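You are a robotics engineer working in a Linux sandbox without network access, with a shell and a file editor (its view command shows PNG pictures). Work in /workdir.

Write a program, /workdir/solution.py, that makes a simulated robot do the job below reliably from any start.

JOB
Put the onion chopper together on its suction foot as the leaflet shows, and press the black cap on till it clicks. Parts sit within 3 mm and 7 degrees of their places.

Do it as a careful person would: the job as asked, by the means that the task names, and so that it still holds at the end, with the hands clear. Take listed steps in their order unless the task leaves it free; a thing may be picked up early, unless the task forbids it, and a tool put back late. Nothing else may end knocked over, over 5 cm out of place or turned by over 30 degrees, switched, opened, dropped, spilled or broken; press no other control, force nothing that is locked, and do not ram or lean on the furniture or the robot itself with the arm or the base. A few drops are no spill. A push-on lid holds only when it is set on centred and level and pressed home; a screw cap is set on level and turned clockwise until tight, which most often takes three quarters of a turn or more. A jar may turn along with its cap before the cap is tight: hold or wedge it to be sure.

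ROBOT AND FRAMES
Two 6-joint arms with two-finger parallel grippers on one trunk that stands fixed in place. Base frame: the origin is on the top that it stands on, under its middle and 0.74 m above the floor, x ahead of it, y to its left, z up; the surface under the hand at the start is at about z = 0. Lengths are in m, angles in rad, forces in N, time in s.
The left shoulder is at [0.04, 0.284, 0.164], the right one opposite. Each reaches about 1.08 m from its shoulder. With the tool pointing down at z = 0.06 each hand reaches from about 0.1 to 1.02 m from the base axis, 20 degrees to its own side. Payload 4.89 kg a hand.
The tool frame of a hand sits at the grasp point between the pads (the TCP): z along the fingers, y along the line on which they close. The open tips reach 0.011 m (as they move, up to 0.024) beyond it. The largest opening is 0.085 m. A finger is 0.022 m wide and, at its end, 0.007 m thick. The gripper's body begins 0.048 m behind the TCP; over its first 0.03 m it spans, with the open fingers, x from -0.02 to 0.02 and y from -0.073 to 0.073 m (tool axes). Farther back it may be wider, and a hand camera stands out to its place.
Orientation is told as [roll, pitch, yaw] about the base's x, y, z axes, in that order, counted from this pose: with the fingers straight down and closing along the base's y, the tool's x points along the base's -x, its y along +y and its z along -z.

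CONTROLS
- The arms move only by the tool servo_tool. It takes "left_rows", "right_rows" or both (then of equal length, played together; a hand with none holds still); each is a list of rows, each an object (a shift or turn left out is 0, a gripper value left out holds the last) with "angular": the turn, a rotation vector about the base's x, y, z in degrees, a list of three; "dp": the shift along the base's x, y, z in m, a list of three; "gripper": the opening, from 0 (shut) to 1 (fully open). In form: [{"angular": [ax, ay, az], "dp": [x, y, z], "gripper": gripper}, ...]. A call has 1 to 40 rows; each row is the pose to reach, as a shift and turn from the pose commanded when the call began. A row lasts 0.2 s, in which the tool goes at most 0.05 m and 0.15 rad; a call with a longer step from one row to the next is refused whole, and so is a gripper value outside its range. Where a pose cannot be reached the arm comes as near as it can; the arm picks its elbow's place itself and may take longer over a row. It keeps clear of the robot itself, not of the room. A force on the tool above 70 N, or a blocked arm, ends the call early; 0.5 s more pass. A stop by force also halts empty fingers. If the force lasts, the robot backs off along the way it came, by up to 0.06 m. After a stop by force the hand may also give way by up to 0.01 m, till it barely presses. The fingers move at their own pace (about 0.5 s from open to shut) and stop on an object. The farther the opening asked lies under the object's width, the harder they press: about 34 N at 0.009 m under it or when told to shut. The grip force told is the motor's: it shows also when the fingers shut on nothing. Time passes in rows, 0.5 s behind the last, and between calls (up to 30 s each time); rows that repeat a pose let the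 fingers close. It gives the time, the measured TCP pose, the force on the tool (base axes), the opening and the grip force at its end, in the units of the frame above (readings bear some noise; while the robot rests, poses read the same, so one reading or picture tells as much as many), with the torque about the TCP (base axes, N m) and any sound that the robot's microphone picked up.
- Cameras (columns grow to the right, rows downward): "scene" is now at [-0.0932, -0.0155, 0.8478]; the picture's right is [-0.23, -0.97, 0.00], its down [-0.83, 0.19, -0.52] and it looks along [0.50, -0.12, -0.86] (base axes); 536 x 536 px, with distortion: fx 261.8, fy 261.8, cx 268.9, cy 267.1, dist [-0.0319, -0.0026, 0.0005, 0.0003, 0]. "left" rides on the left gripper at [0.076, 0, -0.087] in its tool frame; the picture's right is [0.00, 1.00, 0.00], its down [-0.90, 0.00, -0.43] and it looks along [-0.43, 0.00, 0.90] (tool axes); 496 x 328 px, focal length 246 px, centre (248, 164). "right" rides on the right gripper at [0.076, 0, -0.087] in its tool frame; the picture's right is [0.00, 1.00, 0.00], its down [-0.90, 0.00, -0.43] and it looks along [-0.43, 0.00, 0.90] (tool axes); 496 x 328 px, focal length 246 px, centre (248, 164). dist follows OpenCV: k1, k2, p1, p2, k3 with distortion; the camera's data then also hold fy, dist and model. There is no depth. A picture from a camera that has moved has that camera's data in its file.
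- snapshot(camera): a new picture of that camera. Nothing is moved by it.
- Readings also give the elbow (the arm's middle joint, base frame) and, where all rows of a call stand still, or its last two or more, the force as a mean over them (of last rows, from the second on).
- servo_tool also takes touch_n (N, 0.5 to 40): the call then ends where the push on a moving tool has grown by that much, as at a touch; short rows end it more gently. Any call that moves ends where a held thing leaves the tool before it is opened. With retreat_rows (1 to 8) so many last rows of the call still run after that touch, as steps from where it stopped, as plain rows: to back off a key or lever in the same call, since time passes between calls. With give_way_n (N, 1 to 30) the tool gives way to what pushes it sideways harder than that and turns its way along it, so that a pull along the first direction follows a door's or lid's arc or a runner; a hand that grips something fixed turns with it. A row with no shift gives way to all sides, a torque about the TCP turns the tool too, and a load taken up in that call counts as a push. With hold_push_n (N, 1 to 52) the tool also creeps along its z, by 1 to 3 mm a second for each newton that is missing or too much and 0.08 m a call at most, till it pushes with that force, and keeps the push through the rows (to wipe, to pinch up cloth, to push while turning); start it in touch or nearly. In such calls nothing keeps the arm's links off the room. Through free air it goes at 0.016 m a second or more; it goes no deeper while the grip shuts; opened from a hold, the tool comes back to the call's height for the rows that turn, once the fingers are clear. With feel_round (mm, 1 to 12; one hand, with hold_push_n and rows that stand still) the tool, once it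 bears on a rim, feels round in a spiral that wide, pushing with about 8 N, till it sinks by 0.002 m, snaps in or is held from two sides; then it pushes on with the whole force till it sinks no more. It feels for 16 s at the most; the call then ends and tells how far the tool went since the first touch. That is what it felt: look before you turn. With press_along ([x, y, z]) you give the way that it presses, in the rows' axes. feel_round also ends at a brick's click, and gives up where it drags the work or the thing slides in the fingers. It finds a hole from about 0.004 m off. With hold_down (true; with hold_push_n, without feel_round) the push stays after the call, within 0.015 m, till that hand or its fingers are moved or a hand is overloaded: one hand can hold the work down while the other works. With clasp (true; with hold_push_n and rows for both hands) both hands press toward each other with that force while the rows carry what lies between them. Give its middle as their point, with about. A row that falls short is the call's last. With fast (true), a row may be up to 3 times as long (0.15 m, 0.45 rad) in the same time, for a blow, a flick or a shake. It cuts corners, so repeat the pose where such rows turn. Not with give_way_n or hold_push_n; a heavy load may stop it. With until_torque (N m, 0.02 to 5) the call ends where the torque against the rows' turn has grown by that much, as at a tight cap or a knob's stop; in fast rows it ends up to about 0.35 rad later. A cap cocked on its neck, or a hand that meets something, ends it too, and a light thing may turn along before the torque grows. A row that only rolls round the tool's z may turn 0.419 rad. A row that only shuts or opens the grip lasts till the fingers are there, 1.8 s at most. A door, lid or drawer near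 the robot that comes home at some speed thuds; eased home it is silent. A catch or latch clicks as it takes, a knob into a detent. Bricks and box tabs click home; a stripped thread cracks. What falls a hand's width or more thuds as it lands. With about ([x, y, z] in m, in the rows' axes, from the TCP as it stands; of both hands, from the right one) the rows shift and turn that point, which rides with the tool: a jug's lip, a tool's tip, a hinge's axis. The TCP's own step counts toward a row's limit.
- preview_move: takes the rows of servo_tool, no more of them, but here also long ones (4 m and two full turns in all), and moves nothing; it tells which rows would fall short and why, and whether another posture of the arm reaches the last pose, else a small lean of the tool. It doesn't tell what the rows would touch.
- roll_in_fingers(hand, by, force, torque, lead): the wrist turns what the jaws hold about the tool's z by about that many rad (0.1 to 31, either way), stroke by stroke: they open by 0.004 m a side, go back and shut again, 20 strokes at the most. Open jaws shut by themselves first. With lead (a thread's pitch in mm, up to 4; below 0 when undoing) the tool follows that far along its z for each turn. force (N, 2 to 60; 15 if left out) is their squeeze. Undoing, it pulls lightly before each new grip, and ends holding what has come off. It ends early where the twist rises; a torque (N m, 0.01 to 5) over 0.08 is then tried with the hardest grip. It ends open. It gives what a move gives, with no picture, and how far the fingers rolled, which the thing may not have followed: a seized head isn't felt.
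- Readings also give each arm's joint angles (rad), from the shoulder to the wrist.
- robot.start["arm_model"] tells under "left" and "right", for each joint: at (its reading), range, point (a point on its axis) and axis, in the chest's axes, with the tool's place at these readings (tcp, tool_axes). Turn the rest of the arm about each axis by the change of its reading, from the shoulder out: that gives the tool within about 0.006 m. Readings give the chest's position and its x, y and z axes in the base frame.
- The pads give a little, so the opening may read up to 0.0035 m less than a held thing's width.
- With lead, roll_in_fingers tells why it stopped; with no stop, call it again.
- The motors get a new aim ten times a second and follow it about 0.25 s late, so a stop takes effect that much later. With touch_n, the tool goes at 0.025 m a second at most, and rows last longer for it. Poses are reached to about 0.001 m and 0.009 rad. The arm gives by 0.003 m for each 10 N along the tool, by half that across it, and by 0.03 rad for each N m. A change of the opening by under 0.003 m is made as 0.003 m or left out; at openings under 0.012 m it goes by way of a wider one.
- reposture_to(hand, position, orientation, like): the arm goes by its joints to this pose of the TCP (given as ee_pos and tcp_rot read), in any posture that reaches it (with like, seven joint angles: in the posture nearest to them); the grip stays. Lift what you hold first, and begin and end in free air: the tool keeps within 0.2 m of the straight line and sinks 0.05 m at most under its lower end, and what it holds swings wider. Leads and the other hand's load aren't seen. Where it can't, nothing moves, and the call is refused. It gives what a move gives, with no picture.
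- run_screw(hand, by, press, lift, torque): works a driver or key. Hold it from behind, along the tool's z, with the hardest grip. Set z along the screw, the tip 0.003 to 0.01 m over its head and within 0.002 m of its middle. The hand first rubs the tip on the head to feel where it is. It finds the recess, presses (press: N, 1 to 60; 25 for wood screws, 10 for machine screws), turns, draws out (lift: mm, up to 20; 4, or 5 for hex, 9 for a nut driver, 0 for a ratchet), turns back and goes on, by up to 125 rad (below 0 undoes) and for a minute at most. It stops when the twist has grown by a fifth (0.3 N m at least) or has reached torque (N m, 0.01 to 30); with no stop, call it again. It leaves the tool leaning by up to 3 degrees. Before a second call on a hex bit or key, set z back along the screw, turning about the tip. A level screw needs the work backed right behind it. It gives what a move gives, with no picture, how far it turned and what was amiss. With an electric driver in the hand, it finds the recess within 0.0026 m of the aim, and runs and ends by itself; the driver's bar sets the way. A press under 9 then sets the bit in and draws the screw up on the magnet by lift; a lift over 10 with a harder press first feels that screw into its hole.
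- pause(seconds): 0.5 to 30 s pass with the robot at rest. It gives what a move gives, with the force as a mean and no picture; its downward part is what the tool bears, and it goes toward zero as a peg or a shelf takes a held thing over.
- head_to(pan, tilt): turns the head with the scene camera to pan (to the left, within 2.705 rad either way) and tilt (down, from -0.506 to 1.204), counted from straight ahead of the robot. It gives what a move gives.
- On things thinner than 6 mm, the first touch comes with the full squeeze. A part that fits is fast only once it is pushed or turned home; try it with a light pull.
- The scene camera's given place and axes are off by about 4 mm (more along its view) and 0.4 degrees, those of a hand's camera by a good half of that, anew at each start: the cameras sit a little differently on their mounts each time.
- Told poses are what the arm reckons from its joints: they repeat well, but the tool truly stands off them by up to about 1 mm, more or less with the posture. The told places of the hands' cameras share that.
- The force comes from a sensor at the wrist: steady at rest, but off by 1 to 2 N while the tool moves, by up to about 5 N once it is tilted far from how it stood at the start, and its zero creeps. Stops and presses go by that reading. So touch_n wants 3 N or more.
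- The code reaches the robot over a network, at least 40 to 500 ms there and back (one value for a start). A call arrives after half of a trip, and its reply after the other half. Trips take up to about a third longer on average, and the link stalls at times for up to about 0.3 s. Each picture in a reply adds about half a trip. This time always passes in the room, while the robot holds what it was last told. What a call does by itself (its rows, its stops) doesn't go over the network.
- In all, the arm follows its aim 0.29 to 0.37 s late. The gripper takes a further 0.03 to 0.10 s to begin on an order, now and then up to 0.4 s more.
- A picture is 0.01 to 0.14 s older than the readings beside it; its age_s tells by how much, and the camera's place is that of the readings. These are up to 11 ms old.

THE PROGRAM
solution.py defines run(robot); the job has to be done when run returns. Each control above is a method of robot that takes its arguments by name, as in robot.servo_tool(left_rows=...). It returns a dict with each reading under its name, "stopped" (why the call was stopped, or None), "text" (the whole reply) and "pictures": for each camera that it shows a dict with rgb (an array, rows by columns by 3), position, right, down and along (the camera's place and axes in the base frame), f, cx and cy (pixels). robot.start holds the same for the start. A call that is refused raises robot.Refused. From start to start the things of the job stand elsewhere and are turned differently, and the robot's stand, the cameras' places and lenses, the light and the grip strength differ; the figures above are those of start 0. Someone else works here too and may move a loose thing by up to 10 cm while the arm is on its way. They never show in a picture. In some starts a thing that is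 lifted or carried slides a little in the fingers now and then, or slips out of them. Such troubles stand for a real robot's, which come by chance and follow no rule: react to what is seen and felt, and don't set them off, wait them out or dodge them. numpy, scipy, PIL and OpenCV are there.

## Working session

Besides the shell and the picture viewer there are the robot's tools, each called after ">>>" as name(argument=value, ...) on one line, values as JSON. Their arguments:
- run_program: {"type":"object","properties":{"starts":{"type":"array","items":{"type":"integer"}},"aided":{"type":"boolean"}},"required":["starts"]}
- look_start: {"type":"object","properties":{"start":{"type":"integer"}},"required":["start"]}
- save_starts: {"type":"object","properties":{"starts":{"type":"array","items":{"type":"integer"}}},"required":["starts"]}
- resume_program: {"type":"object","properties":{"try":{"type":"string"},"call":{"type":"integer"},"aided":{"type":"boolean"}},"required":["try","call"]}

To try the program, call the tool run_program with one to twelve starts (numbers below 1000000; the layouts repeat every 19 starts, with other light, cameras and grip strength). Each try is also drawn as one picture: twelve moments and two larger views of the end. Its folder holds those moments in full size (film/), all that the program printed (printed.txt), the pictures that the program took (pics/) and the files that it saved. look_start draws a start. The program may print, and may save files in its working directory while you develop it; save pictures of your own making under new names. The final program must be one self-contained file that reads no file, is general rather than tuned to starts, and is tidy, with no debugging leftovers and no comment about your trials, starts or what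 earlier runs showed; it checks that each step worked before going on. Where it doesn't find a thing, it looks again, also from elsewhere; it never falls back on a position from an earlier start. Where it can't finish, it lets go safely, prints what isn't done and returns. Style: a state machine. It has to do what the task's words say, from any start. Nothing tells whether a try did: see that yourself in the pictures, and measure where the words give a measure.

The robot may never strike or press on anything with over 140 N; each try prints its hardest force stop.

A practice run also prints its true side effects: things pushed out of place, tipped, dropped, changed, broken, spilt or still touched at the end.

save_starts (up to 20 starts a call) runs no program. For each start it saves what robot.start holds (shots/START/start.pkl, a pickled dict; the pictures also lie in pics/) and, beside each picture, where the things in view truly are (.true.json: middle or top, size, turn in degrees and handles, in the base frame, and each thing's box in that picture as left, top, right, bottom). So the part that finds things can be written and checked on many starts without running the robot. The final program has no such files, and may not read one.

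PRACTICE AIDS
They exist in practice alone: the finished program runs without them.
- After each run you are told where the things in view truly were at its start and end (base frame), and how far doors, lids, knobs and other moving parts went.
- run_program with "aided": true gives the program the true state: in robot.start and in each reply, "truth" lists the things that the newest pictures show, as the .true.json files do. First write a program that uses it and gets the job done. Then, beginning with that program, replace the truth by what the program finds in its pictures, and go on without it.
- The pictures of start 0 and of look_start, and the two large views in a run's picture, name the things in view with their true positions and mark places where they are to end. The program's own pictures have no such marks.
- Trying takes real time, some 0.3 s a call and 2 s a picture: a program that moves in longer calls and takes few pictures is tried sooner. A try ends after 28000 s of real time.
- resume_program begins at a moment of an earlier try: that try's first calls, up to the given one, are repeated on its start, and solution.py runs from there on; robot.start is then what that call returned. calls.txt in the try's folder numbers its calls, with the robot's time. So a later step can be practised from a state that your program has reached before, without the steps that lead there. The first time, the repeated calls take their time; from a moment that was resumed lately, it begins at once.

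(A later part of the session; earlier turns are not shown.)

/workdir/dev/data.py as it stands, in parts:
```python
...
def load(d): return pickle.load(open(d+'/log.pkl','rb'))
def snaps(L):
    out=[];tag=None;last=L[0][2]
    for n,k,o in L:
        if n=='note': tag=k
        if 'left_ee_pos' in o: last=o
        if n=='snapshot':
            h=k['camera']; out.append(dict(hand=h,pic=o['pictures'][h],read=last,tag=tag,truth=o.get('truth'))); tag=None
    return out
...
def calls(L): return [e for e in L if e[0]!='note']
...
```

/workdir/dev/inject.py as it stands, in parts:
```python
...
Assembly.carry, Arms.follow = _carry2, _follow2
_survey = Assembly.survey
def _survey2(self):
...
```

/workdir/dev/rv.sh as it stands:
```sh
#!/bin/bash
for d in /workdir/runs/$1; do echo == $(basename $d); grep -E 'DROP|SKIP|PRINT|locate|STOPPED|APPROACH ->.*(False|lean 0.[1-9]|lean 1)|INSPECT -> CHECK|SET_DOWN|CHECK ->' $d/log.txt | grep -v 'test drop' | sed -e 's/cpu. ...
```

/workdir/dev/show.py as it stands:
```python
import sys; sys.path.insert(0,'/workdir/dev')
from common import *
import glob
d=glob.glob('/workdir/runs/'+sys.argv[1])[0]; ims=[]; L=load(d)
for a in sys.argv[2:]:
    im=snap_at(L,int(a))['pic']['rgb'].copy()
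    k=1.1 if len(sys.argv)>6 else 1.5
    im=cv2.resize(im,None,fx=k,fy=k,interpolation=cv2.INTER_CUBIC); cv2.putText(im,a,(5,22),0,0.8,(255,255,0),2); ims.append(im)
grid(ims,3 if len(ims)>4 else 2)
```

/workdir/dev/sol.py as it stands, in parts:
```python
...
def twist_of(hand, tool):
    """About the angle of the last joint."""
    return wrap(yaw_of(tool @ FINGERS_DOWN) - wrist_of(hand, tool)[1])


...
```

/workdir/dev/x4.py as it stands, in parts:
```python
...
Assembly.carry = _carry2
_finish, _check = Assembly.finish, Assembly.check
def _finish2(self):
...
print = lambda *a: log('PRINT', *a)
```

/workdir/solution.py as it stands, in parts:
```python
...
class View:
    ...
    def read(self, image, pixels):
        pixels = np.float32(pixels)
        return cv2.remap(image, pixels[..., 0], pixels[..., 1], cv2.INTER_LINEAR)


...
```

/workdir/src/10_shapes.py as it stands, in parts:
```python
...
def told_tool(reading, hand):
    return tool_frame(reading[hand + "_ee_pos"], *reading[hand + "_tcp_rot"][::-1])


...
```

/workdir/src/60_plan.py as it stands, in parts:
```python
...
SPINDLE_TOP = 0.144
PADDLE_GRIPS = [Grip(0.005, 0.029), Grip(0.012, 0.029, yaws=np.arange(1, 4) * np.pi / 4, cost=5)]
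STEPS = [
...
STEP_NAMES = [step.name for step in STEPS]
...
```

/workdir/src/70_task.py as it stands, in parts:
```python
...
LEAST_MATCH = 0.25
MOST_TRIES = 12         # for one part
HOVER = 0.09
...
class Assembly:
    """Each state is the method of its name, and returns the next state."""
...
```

```bash
cd /workdir; dev/rv.sh '022_*'
```

```text
== 022_start66
 69 DROP bowl
105   locate bowl 4 0.78 [340.3 -413.0 56.9] 22.31 true [342.0 -413.0 57.0] 22
107 grasp bowl right [0.343 -0.413 0.064] lean 0.39 twist 0.34 32 True 
126 ok
140 DROP spindle
194   locate spindle 6 0.75 [183.2 344.0 14.3] 93.73 true [184.0 344.0 13.0] 94
202 PRINT APPROACH (spindle): the right arm finds no way back
238   locate spindle 4 0.96 [184.8 343.5 14.0] 94.00 true [184.0 344.0 13.0] 94
261 PRINT APPROACH (spindle): there is no way to grip it
312   locate spindle 5 0.85 [183.1 344.1 14.1] 93.95 true [184.0 344.0 13.0] 94
334 grasp spindle right [0.180 0.344 0.028] lean 0.56 twist -1.10 40 False 
339 GRIP -> SET_DOWN 
347 SET_DOWN -> INSPECT 
363   locate spindle 4 0.94 [307.8 132.5 12.5] 95.50 true [308.0 133.0 12.0] 96
365 grasp spindle left [0.253 0.118 0.026] lean 0.87 twist 1.40 28 False 
370 GRIP -> SET_DOWN 
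378 SET_DOWN -> APPROACH 
378 SKIP spindle
382 PRINT Not done: fitting the spindle, green, spacer, orange, guard, lid, crank, cap.
== 022_start67
 70 DROP bowl
110   locate bowl 4 0.90 [228.8 187.2 50.0] 11.97 true [228.0 187.0 50.0] 12
116 grasp bowl right [0.229 0.189 0.057] lean 0.21 twist 0.10 32 True 
135 ok
152 DROP spindle
192   locate spindle 4 0.92 [220.2 204.9 14.1] 93.92 true [219.0 204.0 13.0] 94
195 grasp spindle left [0.188 0.193 0.026] lean 0.84 twist -1.54 40 False 
200 GRIP -> SET_DOWN 
209 SET_DOWN -> APPROACH 
230 ok
240 DROP green
280   locate green 4 0.61 [350.2 110.1 14.5] 90.08 true [349.0 110.0 15.0] 90
282 grasp green left [0.340 0.103 0.030] lean 0.25 twist 0.93 55 False 
287 GRIP -> SET_DOWN 
295 SET_DOWN -> INSPECT 
307   locate green 4 0.62 [332.9 157.6 14.6] 90.61 true [332.0 158.0 15.0] 90
313 grasp green right [0.311 0.174 0.031] lean 0.82 twist -1.47 55 False 
318 GRIP -> SET_DOWN 
326 SET_DOWN -> APPROACH 
352 ok
368 DROP spacer
405   locate spacer 4 0.95 [258.9 232.1 7.0] 0.00 true [258.0 232.0 7.0] 0
430 ok
446 DROP orange
486   locate orange 4 0.66 [336.9 118.6 15.0] 90.74 true [336.0 118.0 15.0] 90
488 grasp orange left [0.354 0.140 0.030] lean 0.81 twist 0.60 55 False 
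494 PRINT GRIP (orange): the fingers did not shut to its width
534   locate orange 4 0.61 [308.7 88.4 14.8] 91.74 true [308.0 88.0 15.0] 90
540 grasp orange right [0.333 0.076 0.031] lean 0.84 twist -0.61 55 False 
546 PRINT GRIP (orange): the fingers did not shut to its width
582   locate orange 4 0.58 [291.1 100.4 16.9] 110.98 true [292.0 101.0 15.0] 90
584 grasp orange left [0.301 0.102 0.031] lean 0.28 twist 1.09 55 False 
588 PRINT GRIP (orange): the fingers did not get down to it
628   locate orange 4 0.65 [292.1 101.6 14.7] 91.20 true [292.0 102.0 14.0] 90
628 SKIP orange
646 DROP guard
686   locate guard 4 0.92 [261.5 -209.6 15.8] 10.76 true [261.0 -210.0 15.0] 10
733 DROP lid
790   locate lid 4 0.95 [126.8 -2.6 21.0] 6.79 true [126.0 -3.0 22.0] 7
796 grasp lid right [0.127 -0.005 0.043] lean 0.12 twist 1.63 64 True 
815 ok
828   STOPPED stopped in row 37 (left hand): the arm was blocked (forearm on something outside); the com
828 PRINT CARRY (crank): the left arm was held up on its way
828 RECOVER -> SET_DOWN 
836 SET_DOWN -> APPROACH 
862 ok
868 grasp cap left [0.123 0.019 0.028] lean 0.15 twist -1.76 52 True 
888 ok
892 PRINT The chopper is together and the cap has clicked.
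== 022_start68
 69 DROP bowl
126   locate bowl 4 0.78 [482.0 383.0 53.0] 16.14 true [482.0 383.0 53.0] 16
128 grasp bowl left [0.483 0.385 0.060] lean 0.28 twist 0.69 32 True 
147 ok
161 DROP spindle
201   locate spindle 4 0.99 [498.9 -335.2 12.4] 95.69 true [499.0 -335.0 12.0] 96
203 grasp spindle right [0.509 -0.318 0.027] lean 0.07 twist 1.08 28 False 
208 GRIP -> SET_DOWN 
216 SET_DOWN -> INSPECT 
228   locate spindle 4 0.94 [514.1 -450.6 12.3] 95.79 true [514.0 -451.0 12.0] 96
230 grasp spindle right [0.564 -0.479 0.024] lean 1.02 twist -0.10 40 False 
235 GRIP -> SET_DOWN 
243 SET_DOWN -> APPROACH 
264 ok
282 DROP green
322   locate green 4 0.56 [236.5 135.6 14.8] 91.80 true [238.0 134.0 15.0] 90
324 grasp green left [0.252 0.113 0.026] lean 0.80 twist -0.19 55 False 
329 GRIP -> SET_DOWN 
337 SET_DOWN -> APPROACH 
359 ok
369 DROP spacer
409   locate spacer 4 0.97 [345.0 479.1 7.0] 0.00 true [346.0 479.0 7.0] 0
430 ok
440 DROP orange
480   locate orange 4 0.59 [539.6 481.5 14.6] 90.89 true [541.0 481.0 15.0] 90
482 grasp orange left [0.567 0.483 0.027] lean 0.79 twist -0.19 55 False 
487 GRIP -> SET_DOWN 
495 SET_DOWN -> APPROACH 
517 ok
539 DROP guard
576   locate guard 4 0.94 [187.3 -163.2 15.8] 10.74 true [188.0 -165.0 15.0] 10
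601 ok
615 DROP lid
651   locate lid 4 0.99 [346.4 -349.6 20.5] 6.19 true [346.0 -349.0 21.0] 6
653 grasp lid right [0.346 -0.352 0.043] lean 0.11 twist -1.12 64 True 
672 ok
682 DROP crank
722   locate crank 4 0.85 [270.8 -201.8 22.0] 0.00 true [270.0 -201.0 22.0] 0
744 ok
756 grasp cap left [0.199 -0.393 0.028] lean 0.15 twist -1.16 52 True 
764 DROP cap
800   locate cap 4 0.99 [288.9 -241.8 13.7] 83.61 true [288.0 -241.0 13.0] 85
806 grasp cap left [0.278 -0.256 0.027] lean 0.66 twist -0.96 52 False 
811 GRIP -> SET_DOWN 
819 SET_DOWN -> APPROACH 
845 ok
849 PRINT The chopper is together and the cap has clicked.
```

```bash
cd /workdir; grep -E '^(81[5-9]|82[0-9]) ' runs/022_start67/log.txt | cut -c1-200; cd dev; python3 - <<'E'
from common import *
np.set_printoptions(precision=3,suppress=True)
L=load('/workdir/runs/022_start67'); C=calls(L)
for i in (826,827,828):
    n,k,o=C[i]; print(i,n,o.get('stopped'))
    if 'left_ee_pos' in o: print({a:o[a] for a in ('left_ee_pos','left_tcp_rot','left_joint angles','left_elbow','right_ee_pos','right_elbow','left_contact_force')})
n,k,o=C[828]; s=np.array([c for c in C[:828] if 'left_ee_pos' in c[2]][-1][2]['left_ee_pos'])
print([tuple((s+r['dp']).round(2)) for r in k['left_rows']][::3].__repr__().replace('np.float64',''))
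E
grep -E '^(19[4-9]|20[0-4]) ' /workdir/runs/022_start66/log.txt | cut -c1-250
```

```text
815   fit lid 0.88 [-0.2 0.0 0.0 0.0 0.0 0.0]
815   bestfit shaft 0.51 [-0.6 -0.3 0.0 0.0 0.0 0.1] 3.37 0.00
815 CHECK -> APPROACH cpu 0.4
821 APPROACH -> AIM crank left [0.250 -0.374 0.026] lean 0.00 twist 0.65 55 True cpu 3.1
822   find crank 1 0.61 [249.2 -373.9 -0.0] 0.00
822   fit crank 0.92 [0.1 0.3 0.0 0.0 0.0 -0.3]
822 AIM -> GRIP cpu 0.2
826 GRIP -> CARRY cpu 0.0
828   STOPPED stopped in row 37 (left hand): the arm was blocked (forearm on something outside); the com
828 PRINT CARRY (crank): the left arm was held up on its way
828 RECOVER -> SET_DOWN cpu 0.0
826 servo_tool None
{'left_ee_pos': [0.2493, -0.3738, 0.0268], 'left_tcp_rot': [0.0, 0.002, -0.501], 'left_joint angles': [1.171, 0.935, 0.0, 1.019, 1.955, 1.571, 0.672], 'left_elbow': [0.1869, 0.1019, 0.4161], 'right_ee_pos': [-0.2714, -0.643, 0.3597], 'right_elbow': [0.1739, -0.3979, 0.5729], 'left_contact_force': [-0.5, 0.1, 1.4]}
827 preview_move None
828 servo_tool stopped in row 37 (left hand): the arm was blocked (forearm on something outside); the commanded pose is now the measured one
{'left_ee_pos': [0.3294, -0.3131, 0.1268], 'left_tcp_rot': [0.9, 0.002, -2.553], 'left_joint angles': [1.068, 0.674, 0.0, 1.758, 3.328, 1.639, -1.518], 'left_elbow': [0.182, 0.184, 0.4962], 'right_ee_pos': [-0.2714, -0.643, 0.3597], 'right_elbow': [0.1739, -0.3979, 0.5729], 'left_contact_force': [0.3, -0.7, -0.9]}
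[((0.25), (-0.37), (0.06)), ((0.25), (-0.37), (0.08)), ((0.26), (-0.36), (0.08)), ((0.28), (-0.35), (0.08)), ((0.29), (-0.35), (0.08)), ((0.3), (-0.34), (0.08)), ((0.31), (-0.33), (0.08)), ((0.31), (-0.32), (0.09)), ((0.32), (-0.32), (0.11)), ((0.32), (-0.32), (0.12)), ((0.32), (-0.32), (0.14)), ((0.33), (-0.31), (0.15)), ((0.33), (-0.31), (0.07))]
194   locate spindle 6 0.75 [183.2 344.0 14.3] 93.73 true [184.0 344.0 13.0] 94
194 INSPECT -> APPROACH cpu 15.1
195   unreachable right hand would fall short: row 14, 16, 17, 18, 19 (row 14: the arm would meet the other arm; short by 0.01 m and 0.0 rad; no clear posture reaches t
196   unreachable right hand would fall short: row 5, 6, 7, 8, 9, 10, 11, 12, 13, 14, 15, 20, 22, 23, 24, 25 (row 5: the arm would meet the other arm; short by 0.012 m 
197   unreachable right hand would fall short: row 18, 19, 20, 21 (row 18: the arm would meet the robot's body; short by 0.025 m and 0.0 rad; no clear posture reaches t
198   unreachable right hand would fall short: row 5, 6, 7, 8, 9, 10, 11, 12, 13, 14, 15, 16, 24, 25, 26, 27 (row 5: the arm would meet the other arm; short by 0.014 m 
199   unreachable right hand would fall short: row 20, 21, 22, 23 (row 20: the arm would meet the robot's body; short by 0.02 m and 0.0 rad; another posture of the arm 
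200   unreachable right hand would fall short: row 5, 6, 7, 8, 9, 10, 11, 12, 13, 14, 15, 16, 26, 27, 28, 29 (row 5: the arm would meet the other arm; short by 0.015 m 
201   unreachable right hand would fall short: row 21 (row 21: joint 6 at its end (1 is at the shoulder); short by 0.069 m and 9.407 rad; another posture of the arm rea
202   unreachable right hand would fall short: row 2, 3, 22 (row 2: the arm would meet the other arm; short by 0.039 m and 0.0 rad; another posture of the arm reaches t
202 APPROACH RAISED Setback('the right arm finds no way back')
202 PRINT APPROACH (spindle): the right arm finds no way back
204 RECOVER -> SURVEY cpu 0.0
```

```bash
cd /workdir/dev; python3 - <<'E'
from common import *
L=load('/workdir/runs/022_start67'); C=calls(L)
for i in list(range(490,495))+list(range(542,547))+list(range(314,320)):
    n,k,o=C[i]
    h='left' if 'left_rows' in k else 'right'
    if n=='servo_tool': print(i,h,np.round(o[h+'_ee_pos'],4),o[h+'_tcp_rot'],o[h+'_grip_width'],o[h+'_contact_force'],(o['stopped'] or '')[:60])
E
python3 show.py 022_start67 477 489 541 314
```

```text
490 left [0.354  0.1404 0.1203] [-0.297, 0.761, 0.611] 0.0551 [-0.6, 0.3, -1.3] 
491 left [0.3537 0.14   0.0947] [-0.297, 0.761, 0.611] 0.0551 [-0.4, 0.4, -1.0] 
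492 left [0.354  0.14   0.0306] [-0.297, 0.761, 0.611] 0.0551 [-1.0, 0.6, -1.8] 
493 left [0.3537 0.14   0.0302] [-0.305, 0.767, 0.606] 0.0 [-1.0, 0.4, -1.5] 
494 left [0.3537 0.14   0.0302] [-0.305, 0.767, 0.606] 0.0554 [-1.0, 0.3, -1.7] 
542 right [0.3334 0.076  0.1211] [0.389, 0.763, -0.096] 0.0554 [2.3, -0.6, -1.7] 
543 right [0.3333 0.0762 0.0963] [0.389, 0.763, -0.098] 0.0554 [2.4, -0.2, -1.2] 
544 right [0.3332 0.0757 0.0314] [0.389, 0.763, -0.096] 0.0554 [2.5, -0.3, -1.3] 
545 right [0.3328 0.0758 0.0311] [0.389, 0.763, -0.096] 0.0 [2.2, 0.3, -1.5] 
546 right [0.3328 0.0758 0.0311] [0.389, 0.763, -0.096] 0.0547 [2.3, -0.1, -1.5] 
315 right [0.3111 0.1733 0.1208] [-0.38, -0.742, -0.258] 0.0551 [-0.9, 1.2, 0.8] 
316 right [0.3112 0.174  0.096 ] [-0.382, -0.742, -0.257] 0.0551 [-1.0, 1.1, 1.7] 
317 right [0.3114 0.1733 0.031 ] [-0.38, -0.742, -0.257] 0.0551 [-1.0, 0.6, 1.0] 
318 right [0.3102 0.1732 0.0308] [-0.381, -0.742, -0.25] 0.0281 [-0.5, 0.7, 1.2] 
```

View /workdir/pics/b.png

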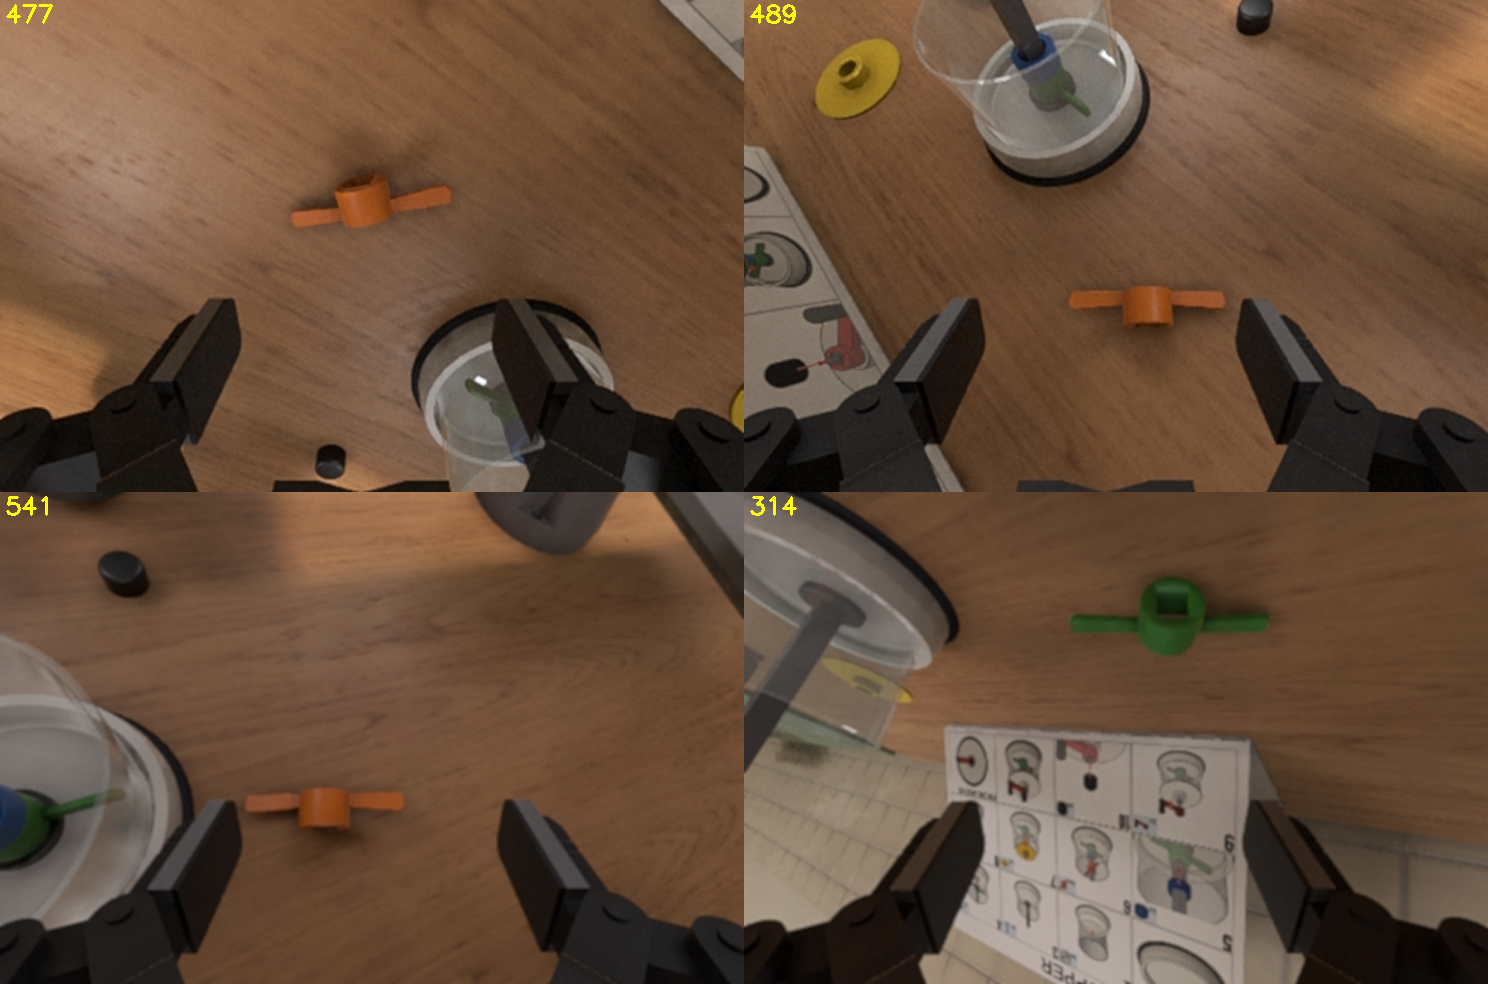

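```bash
cd /workdir; sed -i 's|yaws=np.arange(1, 4) \* np.pi / 4, cost=5|yaws=np.arange(3, 10) * np.pi / 12, cost=5|; ' src/60_plan.py; sed -i 's/^MOST_TRIES = 12 /MOST_TRIES = 15 /' src/70_task.py
python3 - <<'E'
s=open('/workdir/dev/x4.py').read()
skip=s[s.index('_finish, _check ='):]
i=open('/workdir/dev/inject.py').read()
i=i[:i.index('_survey = Assembly.survey')]
open('/workdir/dev/x5.py','w').write(i+"_left = {}; MOST_TRIES = 8\n_drop.update(parts=STEP_NAMES, times=1, span=(0.4, 1))\n"+skip)
E
cat src/*.py dev/rec.py dev/x5.py > solution.py; python3 -m py_compile solution.py
```

```text
(no output)
```

>>> run_program(starts=[76,77,78,79,80], aided=true)

```text
start 76: the program ran to its end; ended at 4015 s after 1852 calls; force stops 0; side effects: none; picture: runs/023_start76/film.png
truly, at the start (base frame, m): crank chopper bowl middle [0.419, 0.071, 0.04], turned -106.0 degrees; square spindle middle [0.469, 0.315, 0.062], turned 71.0 degrees; green paddle middle [0.277, 0.166, 0.01], turned -116.0 degrees; spacer ring middle [0.432, 0.23, 0.007], turned 125.0 degrees; orange paddle middle [0.279, 0.045, 0.01], turned -51.0 degrees; splash guard middle [0.349, -0.417, 0.007], turned 165.0 degrees; crank chopper lid middle [0.189, -0.205, 0.015], turned -131.0 degrees; spindle cap middle [0.397, -0.042, 0.008], turned -56.0 degrees; leaflet middle [0.7, -0.231, 0.133], turned -91.0 degrees
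truly, at the end (base frame, m): crank chopper bowl middle [0.369, -0.149, 0.056], turned -123.0 degrees; square spindle middle [0.369, -0.15, 0.082], turned -89.0 degrees; spacer ring middle [0.369, -0.151, 0.033], turned 19.0 degrees; splash guard middle [0.369, -0.15, 0.067], turned 149.0 degrees; crank chopper lid middle [0.136, -0.219, 0.015], turned -19.0 degrees; crank middle [0.37, -0.179, 0.116], turned -89.0 degrees; spindle cap middle [0.38, -0.109, 0.069], turned -38.0 degrees

start 77: the program ran to its end; ended at 1657 s after 680 calls; force stops 0; side effects: none; picture: runs/023_start77/film.png
truly, at the start (base frame, m): crank chopper bowl middle [0.399, 0.073, 0.04], turned -114.0 degrees; square spindle middle [0.52, 0.082, 0.062], turned 107.0 degrees; green paddle middle [0.439, 0.333, 0.01], turned -122.0 degrees; spacer ring middle [0.226, 0.234, 0.007], turned 93.0 degrees; orange paddle middle [0.383, 0.245, 0.01], turned -179.0 degrees; splash guard middle [0.428, -0.525, 0.007], turned 34.0 degrees; crank chopper lid middle [0.445, -0.242, 0.015], turned 110.0 degrees; crank middle [0.134, -0.267, 0.022], turned -29.0 degrees; spindle cap middle [0.204, -0.14, 0.008], turned -12.0 degrees; leaflet middle [0.672, -0.002, 0.133], turned -95.0 degrees
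truly, at the end (base frame, m): crank chopper bowl middle [0.37, -0.099, 0.056], turned -142.0 degrees; square spindle middle [0.37, -0.099, 0.082], turned 88.0 degrees; green paddle middle [0.439, 0.333, 0.01], turned -122.0 degrees; spacer ring middle [0.226, 0.234, 0.007], turned 93.0 degrees; orange paddle middle [0.383, 0.245, 0.01], turned -179.0 degrees; splash guard middle [0.428, -0.525, 0.007], turned 34.0 degrees; crank chopper lid middle [0.445, -0.242, 0.015], turned 110.0 degrees; crank middle [0.134, -0.267, 0.022], turned -29.0 degrees; spindle cap middle [0.204, -0.14, 0.008], turned -12.0 degrees

start 78: the program ran to its end; ended at 1050 s after 482 calls; force stops 0; side effects: none; picture: runs/023_start78/film.png
truly, at the start (base frame, m): crank chopper bowl middle [0.299, 0.13, 0.04], turned 9.0 degrees; square spindle middle [0.17, -0.039, 0.062], turned 112.0 degrees; green paddle middle [0.158, 0.043, 0.01], turned -156.0 degrees; spacer ring middle [0.399, 0.011, 0.007], turned 146.0 degrees; orange paddle middle [0.197, 0.319, 0.01], turned -90.0 degrees; splash guard middle [0.32, -0.563, 0.007], turned 34.0 degrees; crank chopper lid middle [0.366, -0.377, 0.015], turned -78.0 degrees; crank middle [0.163, -0.234, 0.022], turned 29.0 degrees; spindle cap middle [0.286, -0.044, 0.008], turned 14.0 degrees; leaflet middle [0.605, -0.132, 0.133], turned -92.0 degrees
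truly, at the end (base frame, m): crank chopper bowl middle [0.27, -0.149, 0.056], turned -23.0 degrees; square spindle middle [0.259, -0.104, 0.1], turned 154.0 degrees; green paddle middle [0.158, 0.043, 0.01], turned -156.0 degrees; spacer ring middle [0.399, 0.011, 0.007], turned 146.0 degrees; orange paddle middle [0.197, 0.319, 0.01], turned -90.0 degrees; splash guard middle [0.32, -0.563, 0.007], turned 34.0 degrees; crank chopper lid middle [0.366, -0.377, 0.015], turned -78.0 degrees; crank middle [0.163, -0.234, 0.022], turned 29.0 degrees; spindle cap middle [0.282, -0.066, 0.008], turned 18.0 degrees

start 79: the program ran to its end; ended at 1477 s after 718 calls; force stops 0; side effects: none; picture: runs/023_start79/film.png
truly, at the start (base frame, m): crank chopper bowl middle [0.459, 0.011, 0.04], turned -145.0 degrees; square spindle middle [0.379, -0.323, 0.062], turned 9.0 degrees; green paddle middle [0.268, -0.047, 0.01], turned 180.0 degrees; spacer ring middle [0.514, 0.189, 0.007], turned 127.0 degrees; orange paddle middle [0.367, 0.183, 0.01], turned -143.0 degrees; splash guard middle [0.421, -0.581, 0.007], turned 47.0 degrees; crank chopper lid middle [0.225, -0.242, 0.015], turned -142.0 degrees; spindle cap middle [0.269, -0.409, 0.008], turned 76.0 degrees; leaflet middle [0.691, -0.024, 0.133], turned -89.0 degrees
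truly, at the end (base frame, m): crank chopper bowl middle [0.369, -0.15, 0.056], turned 151.0 degrees; square spindle middle [0.369, -0.15, 0.082], turned -5.0 degrees; green paddle middle [0.268, -0.047, 0.01], turned 180.0 degrees; spacer ring middle [0.514, 0.189, 0.007], turned 127.0 degrees; orange paddle middle [0.367, 0.183, 0.01], turned -143.0 degrees; splash guard middle [0.421, -0.581, 0.007], turned 47.0 degrees; crank chopper lid middle [0.225, -0.242, 0.015], turned -142.0 degrees; crank middle [0.174, -0.488, 0.022], turned 39.0 degrees; spindle cap middle [0.269, -0.409, 0.008], turned 76.0 degrees

start 80: the program ran to its end; ended at 4380 s after 1803 calls; force stops 0; side effects: none; picture: runs/023_start80/film.png
truly, at the start (base frame, m): crank chopper bowl middle [0.507, 0.222, 0.04], turned -96.0 degrees; square spindle middle [0.499, 0.336, 0.062], turned -65.0 degrees; green paddle middle [0.196, 0.139, 0.01], turned -50.0 degrees; spacer ring middle [0.285, 0.054, 0.007], turned -23.0 degrees; orange paddle middle [0.318, 0.284, 0.01], turned 133.0 degrees; splash guard middle [0.419, -0.389, 0.007], turned -172.0 degrees; crank chopper lid middle [0.372, -0.2, 0.015], turned 92.0 degrees; crank middle [0.163, -0.24, 0.022], turned 37.0 degrees; spindle cap middle [0.202, -0.062, 0.008], turned 23.0 degrees; leaflet middle [0.623, -0.175, 0.133], turned -87.0 degrees
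truly, at the end (base frame, m): crank chopper bowl middle [0.37, -0.051, 0.056], turned -140.0 degrees; square spindle middle [0.371, -0.051, 0.082], turned -89.0 degrees; green paddle middle [0.344, -0.039, 0.036], turned 62.0 degrees; splash guard middle [0.37, -0.051, 0.067], turned 163.0 degrees; crank chopper lid middle [0.377, -0.132, 0.061], turned 78.0 degrees; crank middle [0.371, -0.08, 0.139], turned -89.0 degrees; spindle cap middle [0.344, -0.053, 0.079], turned -169.0 degrees
```

```bash
cd /workdir; dev/rv.sh '023_start7[789]' | cut -c1-110; dev/rv.sh '023_start76' | cut -c1-110 | head -48
```

```text
== 023_start77
 69 DROP bowl 12 13 [0.369 -0.100 0.101]
105   locate bowl 4 0.86 [370.0 -98.0 55.5] 0.09 true [370.0 -99.0 56.0] 0
105 INSPECT -> CHECK 
111 ok
113 PRINT APPROACH (spindle): the right arm finds no way back
149   locate spindle 4 0.93 [519.6 81.1 62.0] 0.00 true [520.0 82.0 62.0] 0
163 DROP spindle 16 18 [0.369 -0.099 0.222]
220   locate spindle 4 0.34 [348.3 -133.3 41.8] 90.33 true [370.0 -99.0 82.0] 0
220 PRINT INSPECT (spindle): it is not found
277   locate spindle 4 0.34 [410.4 -126.9 19.2] 98.21 true [370.0 -99.0 82.0] 0
277 PRINT INSPECT (spindle): it is not found
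334   locate spindle 4 0.35 [403.3 -135.4 24.3] 88.65 true [370.0 -99.0 82.0] 0
334 PRINT INSPECT (spindle): it is not found
391   locate spindle 4 0.33 [392.4 -134.4 22.1] 90.23 true [370.0 -99.0 82.0] 0
391 PRINT INSPECT (spindle): it is not found
448   locate spindle 4 0.33 [375.0 -149.2 32.7] 94.27 true [370.0 -99.0 82.0] 0
448 PRINT INSPECT (spindle): it is not found
505   locate spindle 4 0.35 [390.5 -144.3 32.0] 77.78 true [370.0 -99.0 82.0] 0
505 PRINT INSPECT (spindle): it is not found
562   locate spindle 4 0.34 [397.0 -140.4 34.4] 98.29 true [370.0 -99.0 82.0] 0
562 PRINT INSPECT (spindle): it is not found
619   locate spindle 4 0.35 [350.8 -134.8 43.1] 96.66 true [370.0 -99.0 82.0] 0
619 PRINT INSPECT (spindle): it is not found
676   locate spindle 4 0.56 [371.2 -78.4 62.5] 1.64 true [370.0 -99.0 82.0] 0
676 SKIP spindle
680 PRINT Not done: fitting the spindle, green, spacer, orange, guard, lid, crank, cap.
== 023_start78
 68 DROP bowl 11 16 [0.280 -0.056 0.105]
104   locate bowl 4 0.78 [263.5 -110.5 67.5] 0.53 true [263.0 -111.0 68.0] 0
125 ok
135 DROP spindle 12 15 [0.271 -0.149 0.240]
192   locate spindle 4 0.28 [220.2 -100.9 71.0] 83.82 true [259.0 -104.0 100.0] 50
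205   locate spindle 4 0.31 [256.8 -89.9 82.0] 16.23 true [259.0 -104.0 100.0] 50
205 PRINT APPROACH (spindle): there is no way to grip it
262   locate spindle 4 0.37 [229.8 -101.6 73.1] 55.18 true [259.0 -104.0 100.0] 50
275   locate spindle 4 0.32 [255.2 -82.3 103.3] 78.50 true [259.0 -104.0 100.0] 50
275 PRINT APPROACH (spindle): there is no way to grip it
332   locate spindle 4 0.28 [212.2 -176.2 37.4] 124.61 true [259.0 -104.0 100.0] 50
345   locate spindle 4 0.32 [265.7 90.0 25.1] 110.24 true [259.0 -104.0 100.0] 50
345 PRINT APPROACH (spindle): there is no way to grip it
385   locate spindle 4 0.40 [252.6 -83.5 85.1] 19.20 true [259.0 -104.0 100.0] 50
397   locate spindle 4 0.35 [256.2 -86.1 81.0] 10.87 true [259.0 -104.0 100.0] 50
404 grasp spindle left [0.254 -0.058 0.060] lean 0.94 twist -0.41 40 False 
405 PRINT AIM (spindle): it does not lie as it did
466   locate spindle 4 0.32 [236.2 -103.3 77.9] 58.59 true [259.0 -104.0 100.0] 50
478   locate spindle 4 0.42 [244.5 -107.1 77.2] 66.92 true [259.0 -104.0 100.0] 50
478 SKIP spindle
482 PRINT Not done: fitting the spindle, green, spacer, orange, guard, lid, crank, cap.
== 023_start79
 73 DROP bowl 10 13 [0.384 -0.124 0.105]
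113   locate bowl 4 0.89 [376.6 -135.9 65.4] 12.25 true [377.0 -136.0 66.0] 12
115 grasp bowl right [0.376 -0.137 0.072] lean 0.21 twist 0.89 32 True 
134 ok
144 DROP spindle 16 16 [0.369 -0.150 0.204]
201   locate spindle 4 0.32 [342.7 -107.0 25.3] 85.18 true [369.0 -150.0 82.0] 0
201 PRINT INSPECT (spindle): it is not found
258   locate spindle 4 0.33 [334.7 -111.8 33.2] 75.23 true [369.0 -150.0 82.0] 0
258 PRINT INSPECT (spindle): it is not found
315   locate spindle 4 0.35 [406.0 -121.4 30.7] 96.70 true [369.0 -150.0 82.0] 0
315 PRINT INSPECT (spindle): it is not found
372   locate spindle 4 0.42 [414.8 -149.1 31.7] 88.55 true [369.0 -150.0 82.0] 0
372 PRINT INSPECT (spindle): it is not found
429   locate spindle 4 0.36 [326.8 -166.0 34.1] 98.79 true [369.0 -150.0 82.0] 0
429 PRINT INSPECT (spindle): it is not found
486   locate spindle 4 0.38 [382.5 -200.8 33.1] 75.35 true [369.0 -150.0 82.0] 0
486 PRINT INSPECT (spindle): it is not found
543   locate spindle 4 0.35 [340.8 -180.3 33.8] 100.32 true [369.0 -150.0 82.0] 0
543 PRINT INSPECT (spindle): it is not found
600   locate spindle 4 0.37 [342.9 -127.7 25.9] 88.88 true [369.0 -150.0 82.0] 0
600 PRINT INSPECT (spindle): it is not found
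657   locate spindle 4 0.33 [339.7 -108.5 26.8] 81.62 true [369.0 -150.0 82.0] 0
657 PRINT INSPECT (spindle): it is not found
714   locate spindle 4 0.37 [416.3 -146.2 29.8] 96.13 true [369.0 -150.0 82.0] 0
714 PRINT INSPECT (spindle): it is not found
714 SKIP spindle
718 PRINT Not done: fitting the spindle, green, spacer, orange, guard, lid, crank, cap.
== 023_start76
 70 DROP bowl 12 14 [0.370 -0.151 0.105]
106   locate bowl 4 0.83 [369.4 -148.7 55.6] 0.10 true [370.0 -149.0 56.0] 0
106 INSPECT -> CHECK 
112 ok
126 DROP spindle 22 26 [0.377 -0.117 0.240]
187   locate spindle 4 0.97 [372.9 -122.6 81.4] 0.94 true [374.0 -124.0 82.0] 0
190 PRINT AIM (spindle): it does not lie as it did
247   locate spindle 4 0.65 [366.3 -101.2 62.3] 1.05 true [374.0 -124.0 82.0] 0
250 PRINT AIM (spindle): it does not lie as it did
307   locate spindle 4 0.98 [373.2 -123.1 81.6] 0.22 true [374.0 -124.0 82.0] 0
328 ok
342 DROP green 29 35 [0.353 -0.094 0.195]
403   locate green 4 0.71 [386.3 -125.6 35.7] 142.19 true [387.0 -126.0 37.0] 143
403 PRINT APPROACH (green): there is no way to grip it
460   locate green 4 0.73 [386.4 -125.7 35.2] 141.09 true [387.0 -126.0 37.0] 143
460 PRINT APPROACH (green): there is no way to grip it
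517   locate green 4 0.55 [385.1 -124.1 39.6] 48.81 true [387.0 -126.0 37.0] 143
517 PRINT APPROACH (green): there is no way to grip it
574   locate green 4 0.72 [386.3 -125.8 35.3] 142.41 true [387.0 -126.0 37.0] 143
574 PRINT APPROACH (green): there is no way to grip it
631   locate green 4 0.71 [386.3 -125.8 35.3] 141.99 true [387.0 -126.0 37.0] 143
631 SKIP green
645 DROP spacer 15 26 [0.390 -0.028 0.127]
685   locate spacer 4 0.95 [375.3 13.8 7.1] 179.64 true [375.0 14.0 7.0] 180
691 PRINT GRIP (spacer): the fingers did not get down to it
727   locate spacer 4 0.92 [349.0 -28.7 7.2] 179.98 true [350.0 -30.0 7.0] 180
749 ok
763 DROP orange 18 24 [0.345 -0.096 0.195]
824   locate orange 4 0.65 [350.5 -131.8 43.1] 108.96 true [351.0 -133.0 44.0] 110
824 PRINT APPROACH (orange): there is no way to grip it
881   locate orange 4 0.65 [350.5 -131.7 42.9] 107.98 true [351.0 -133.0 44.0] 110
881 PRINT APPROACH (orange): there is no way to grip it
938   locate orange 4 0.64 [350.4 -131.6 42.7] 109.18 true [351.0 -133.0 44.0] 110
938 PRINT APPROACH (orange): there is no way to grip it
995   locate orange 4 0.65 [350.5 -131.7 43.3] 107.82 true [351.0 -133.0 44.0] 110
995 PRINT APPROACH (orange): there is no way to grip it
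1052   locate orange 4 0.66 [350.4 -131.7 42.5] 108.69 true [351.0 -133.0 44.0] 110
1052 SKIP orange
1062 DROP guard 13 22 [0.382 -0.259 0.150]
1102   locate guard 4 0.99 [380.6 -273.4 7.0] 0.00 true [381.0 -274.0 7.0] 0
1149 DROP lid 18 22 [0.324 -0.164 0.210]
1189   locate lid 4 0.87 [135.7 -219.9 25.1] 0.15 true [136.0 -219.0 15.0] 180
1197 PRINT GRIP (lid): the fingers did not shut to its width
1236   locate lid 3 0.87 [135.8 -219.9 24.6] 0.17 true [136.0 -219.0 15.0] 180
1244 PRINT GRIP (lid): the fingers did not shut to its width
1283   locate lid 3 0.88 [135.8 -219.8 25.3] 0.12 true [136.0 -219.0 15.0] 180
1291 PRINT GRIP (lid): the fingers did not shut to its width
```

```bash
cd /workdir; grep -E '^(10[5-9]|11[0-3]) ' runs/023_start77/log.txt | cut -c1-220; grep -h "no way back" runs/02*/log.txt | grep PRINT | wc -l; cd dev; python3 - <<'E'
from common import *
np.set_printoptions(precision=2,suppress=True)
L=load('/workdir/runs/023_start77'); C=calls(L)
for i in range(104,114):
    n,k,o=C[i]
    if n=='servo_tool': print(i,list(k),o['right_ee_pos'],o['right_tcp_rot'],o['right_joint angles'],round(twist_of('right',told_tool(o,'right')),2))
    if n=='preview_move' and i>111: print(o['text']); print(np.array([r['angular'] for r in k['right_rows']])[:,2]); print(np.array([r['dp'] for r in k['right_rows']])[::3])
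E
```

```text
105   locate bowl 4 0.86 [370.0 -98.0 55.5] 0.09 true [370.0 -99.0 56.0] 0
105 INSPECT -> CHECK cpu 7.4
111   fit bowl 0.80 [0.8 1.3 -1.1 0.0 0.0 0.0]
111 CHECK -> APPROACH cpu 0.4
112   unreachable right hand would fall short: row 25 (row 25: joint 6 at its end (1 is at the shoulder); short by 0.039 m and 9.442 rad; another posture of the arm rea
113   unreachable right hand would fall short: row 28 (row 28: joint 6 at its end (1 is at the shoulder); short by 0.028 m and 9.495 rad; another posture of the arm rea
113 APPROACH RAISED Setback('the right arm finds no way back')
113 PRINT APPROACH (spindle): the right arm finds no way back
2
104 ['right_rows'] [0.3689, -0.0807, 0.1711] [-0.002, -0.004, 3.089] [0.534, -0.028, 0.0, 2.063, 2.033, 1.567, -2.555] 2.55
107 ['right_rows'] [0.3694, -0.0994, 0.1899] [0.002, 0.0, 2.751] [0.497, -0.082, 0.0, 2.061, 1.977, 1.573, -2.251] 2.25
110 ['right_rows'] [0.3695, -0.0988, 0.1897] [0.0, 0.0, -2.753] [0.499, -0.08, 0.0, 2.059, 1.979, 1.571, -3.032] 3.03
right hand would fall short: row 25 (row 25: joint 6 at its end (1 is at the shoulder); short by 0.039 m and 9.442 rad; another posture of the arm reaches the last pose)
[  -0.74   -5.72  -21.45  -37.18  -52.92  -68.65  -84.39 -100.12 -115.85
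 -131.59 -147.32 -163.06 -178.79 -194.52 -210.26 -225.99 -241.72 -257.46
 -273.19 -288.93 -304.66 -320.39 -336.13 -351.86  353.54  353.54  353.54
  353.54  351.97]
[[-0.02 -0.03  0.  ]
 [ 0.01 -0.16  0.  ]
 [ 0.05 -0.31  0.  ]
 [ 0.02 -0.46  0.  ]
 [-0.07 -0.59  0.  ]
 [-0.2  -0.66  0.  ]
 [-0.35 -0.68  0.  ]
 [-0.5  -0.63  0.  ]
 [-0.61 -0.53  0.  ]
 [-0.61 -0.53  0.17]]
right hand would fall short: row 28 (row 28: joint 6 at its end (1 is at the shoulder); short by 0.028 m and 9.495 rad; another posture of the arm reaches the last pose)
[  -0.     -0.     -0.     -1.47  -13.58  -29.32  -45.05  -60.79  -76.52
  -92.25 -107.99 -123.72 -139.45 -155.19 -170.92 -186.66 -202.39 -218.12
 -233.86 -249.59 -265.33 -281.06 -296.79 -312.53 -328.26 -343.99 -359.73
  353.54  353.54  351.97]
[[ 0.   -0.    0.02]
 [-0.04 -0.05  0.09]
 [ 0.02 -0.18  0.09]
 [ 0.05 -0.33  0.09]
 [ 0.01 -0.48  0.09]
 [-0.08 -0.6   0.09]
 [-0.22 -0.67  0.09]
 [-0.38 -0.67  0.09]
 [-0.52 -0.61  0.09]
 [-0.61 -0.53  0.12]]
```

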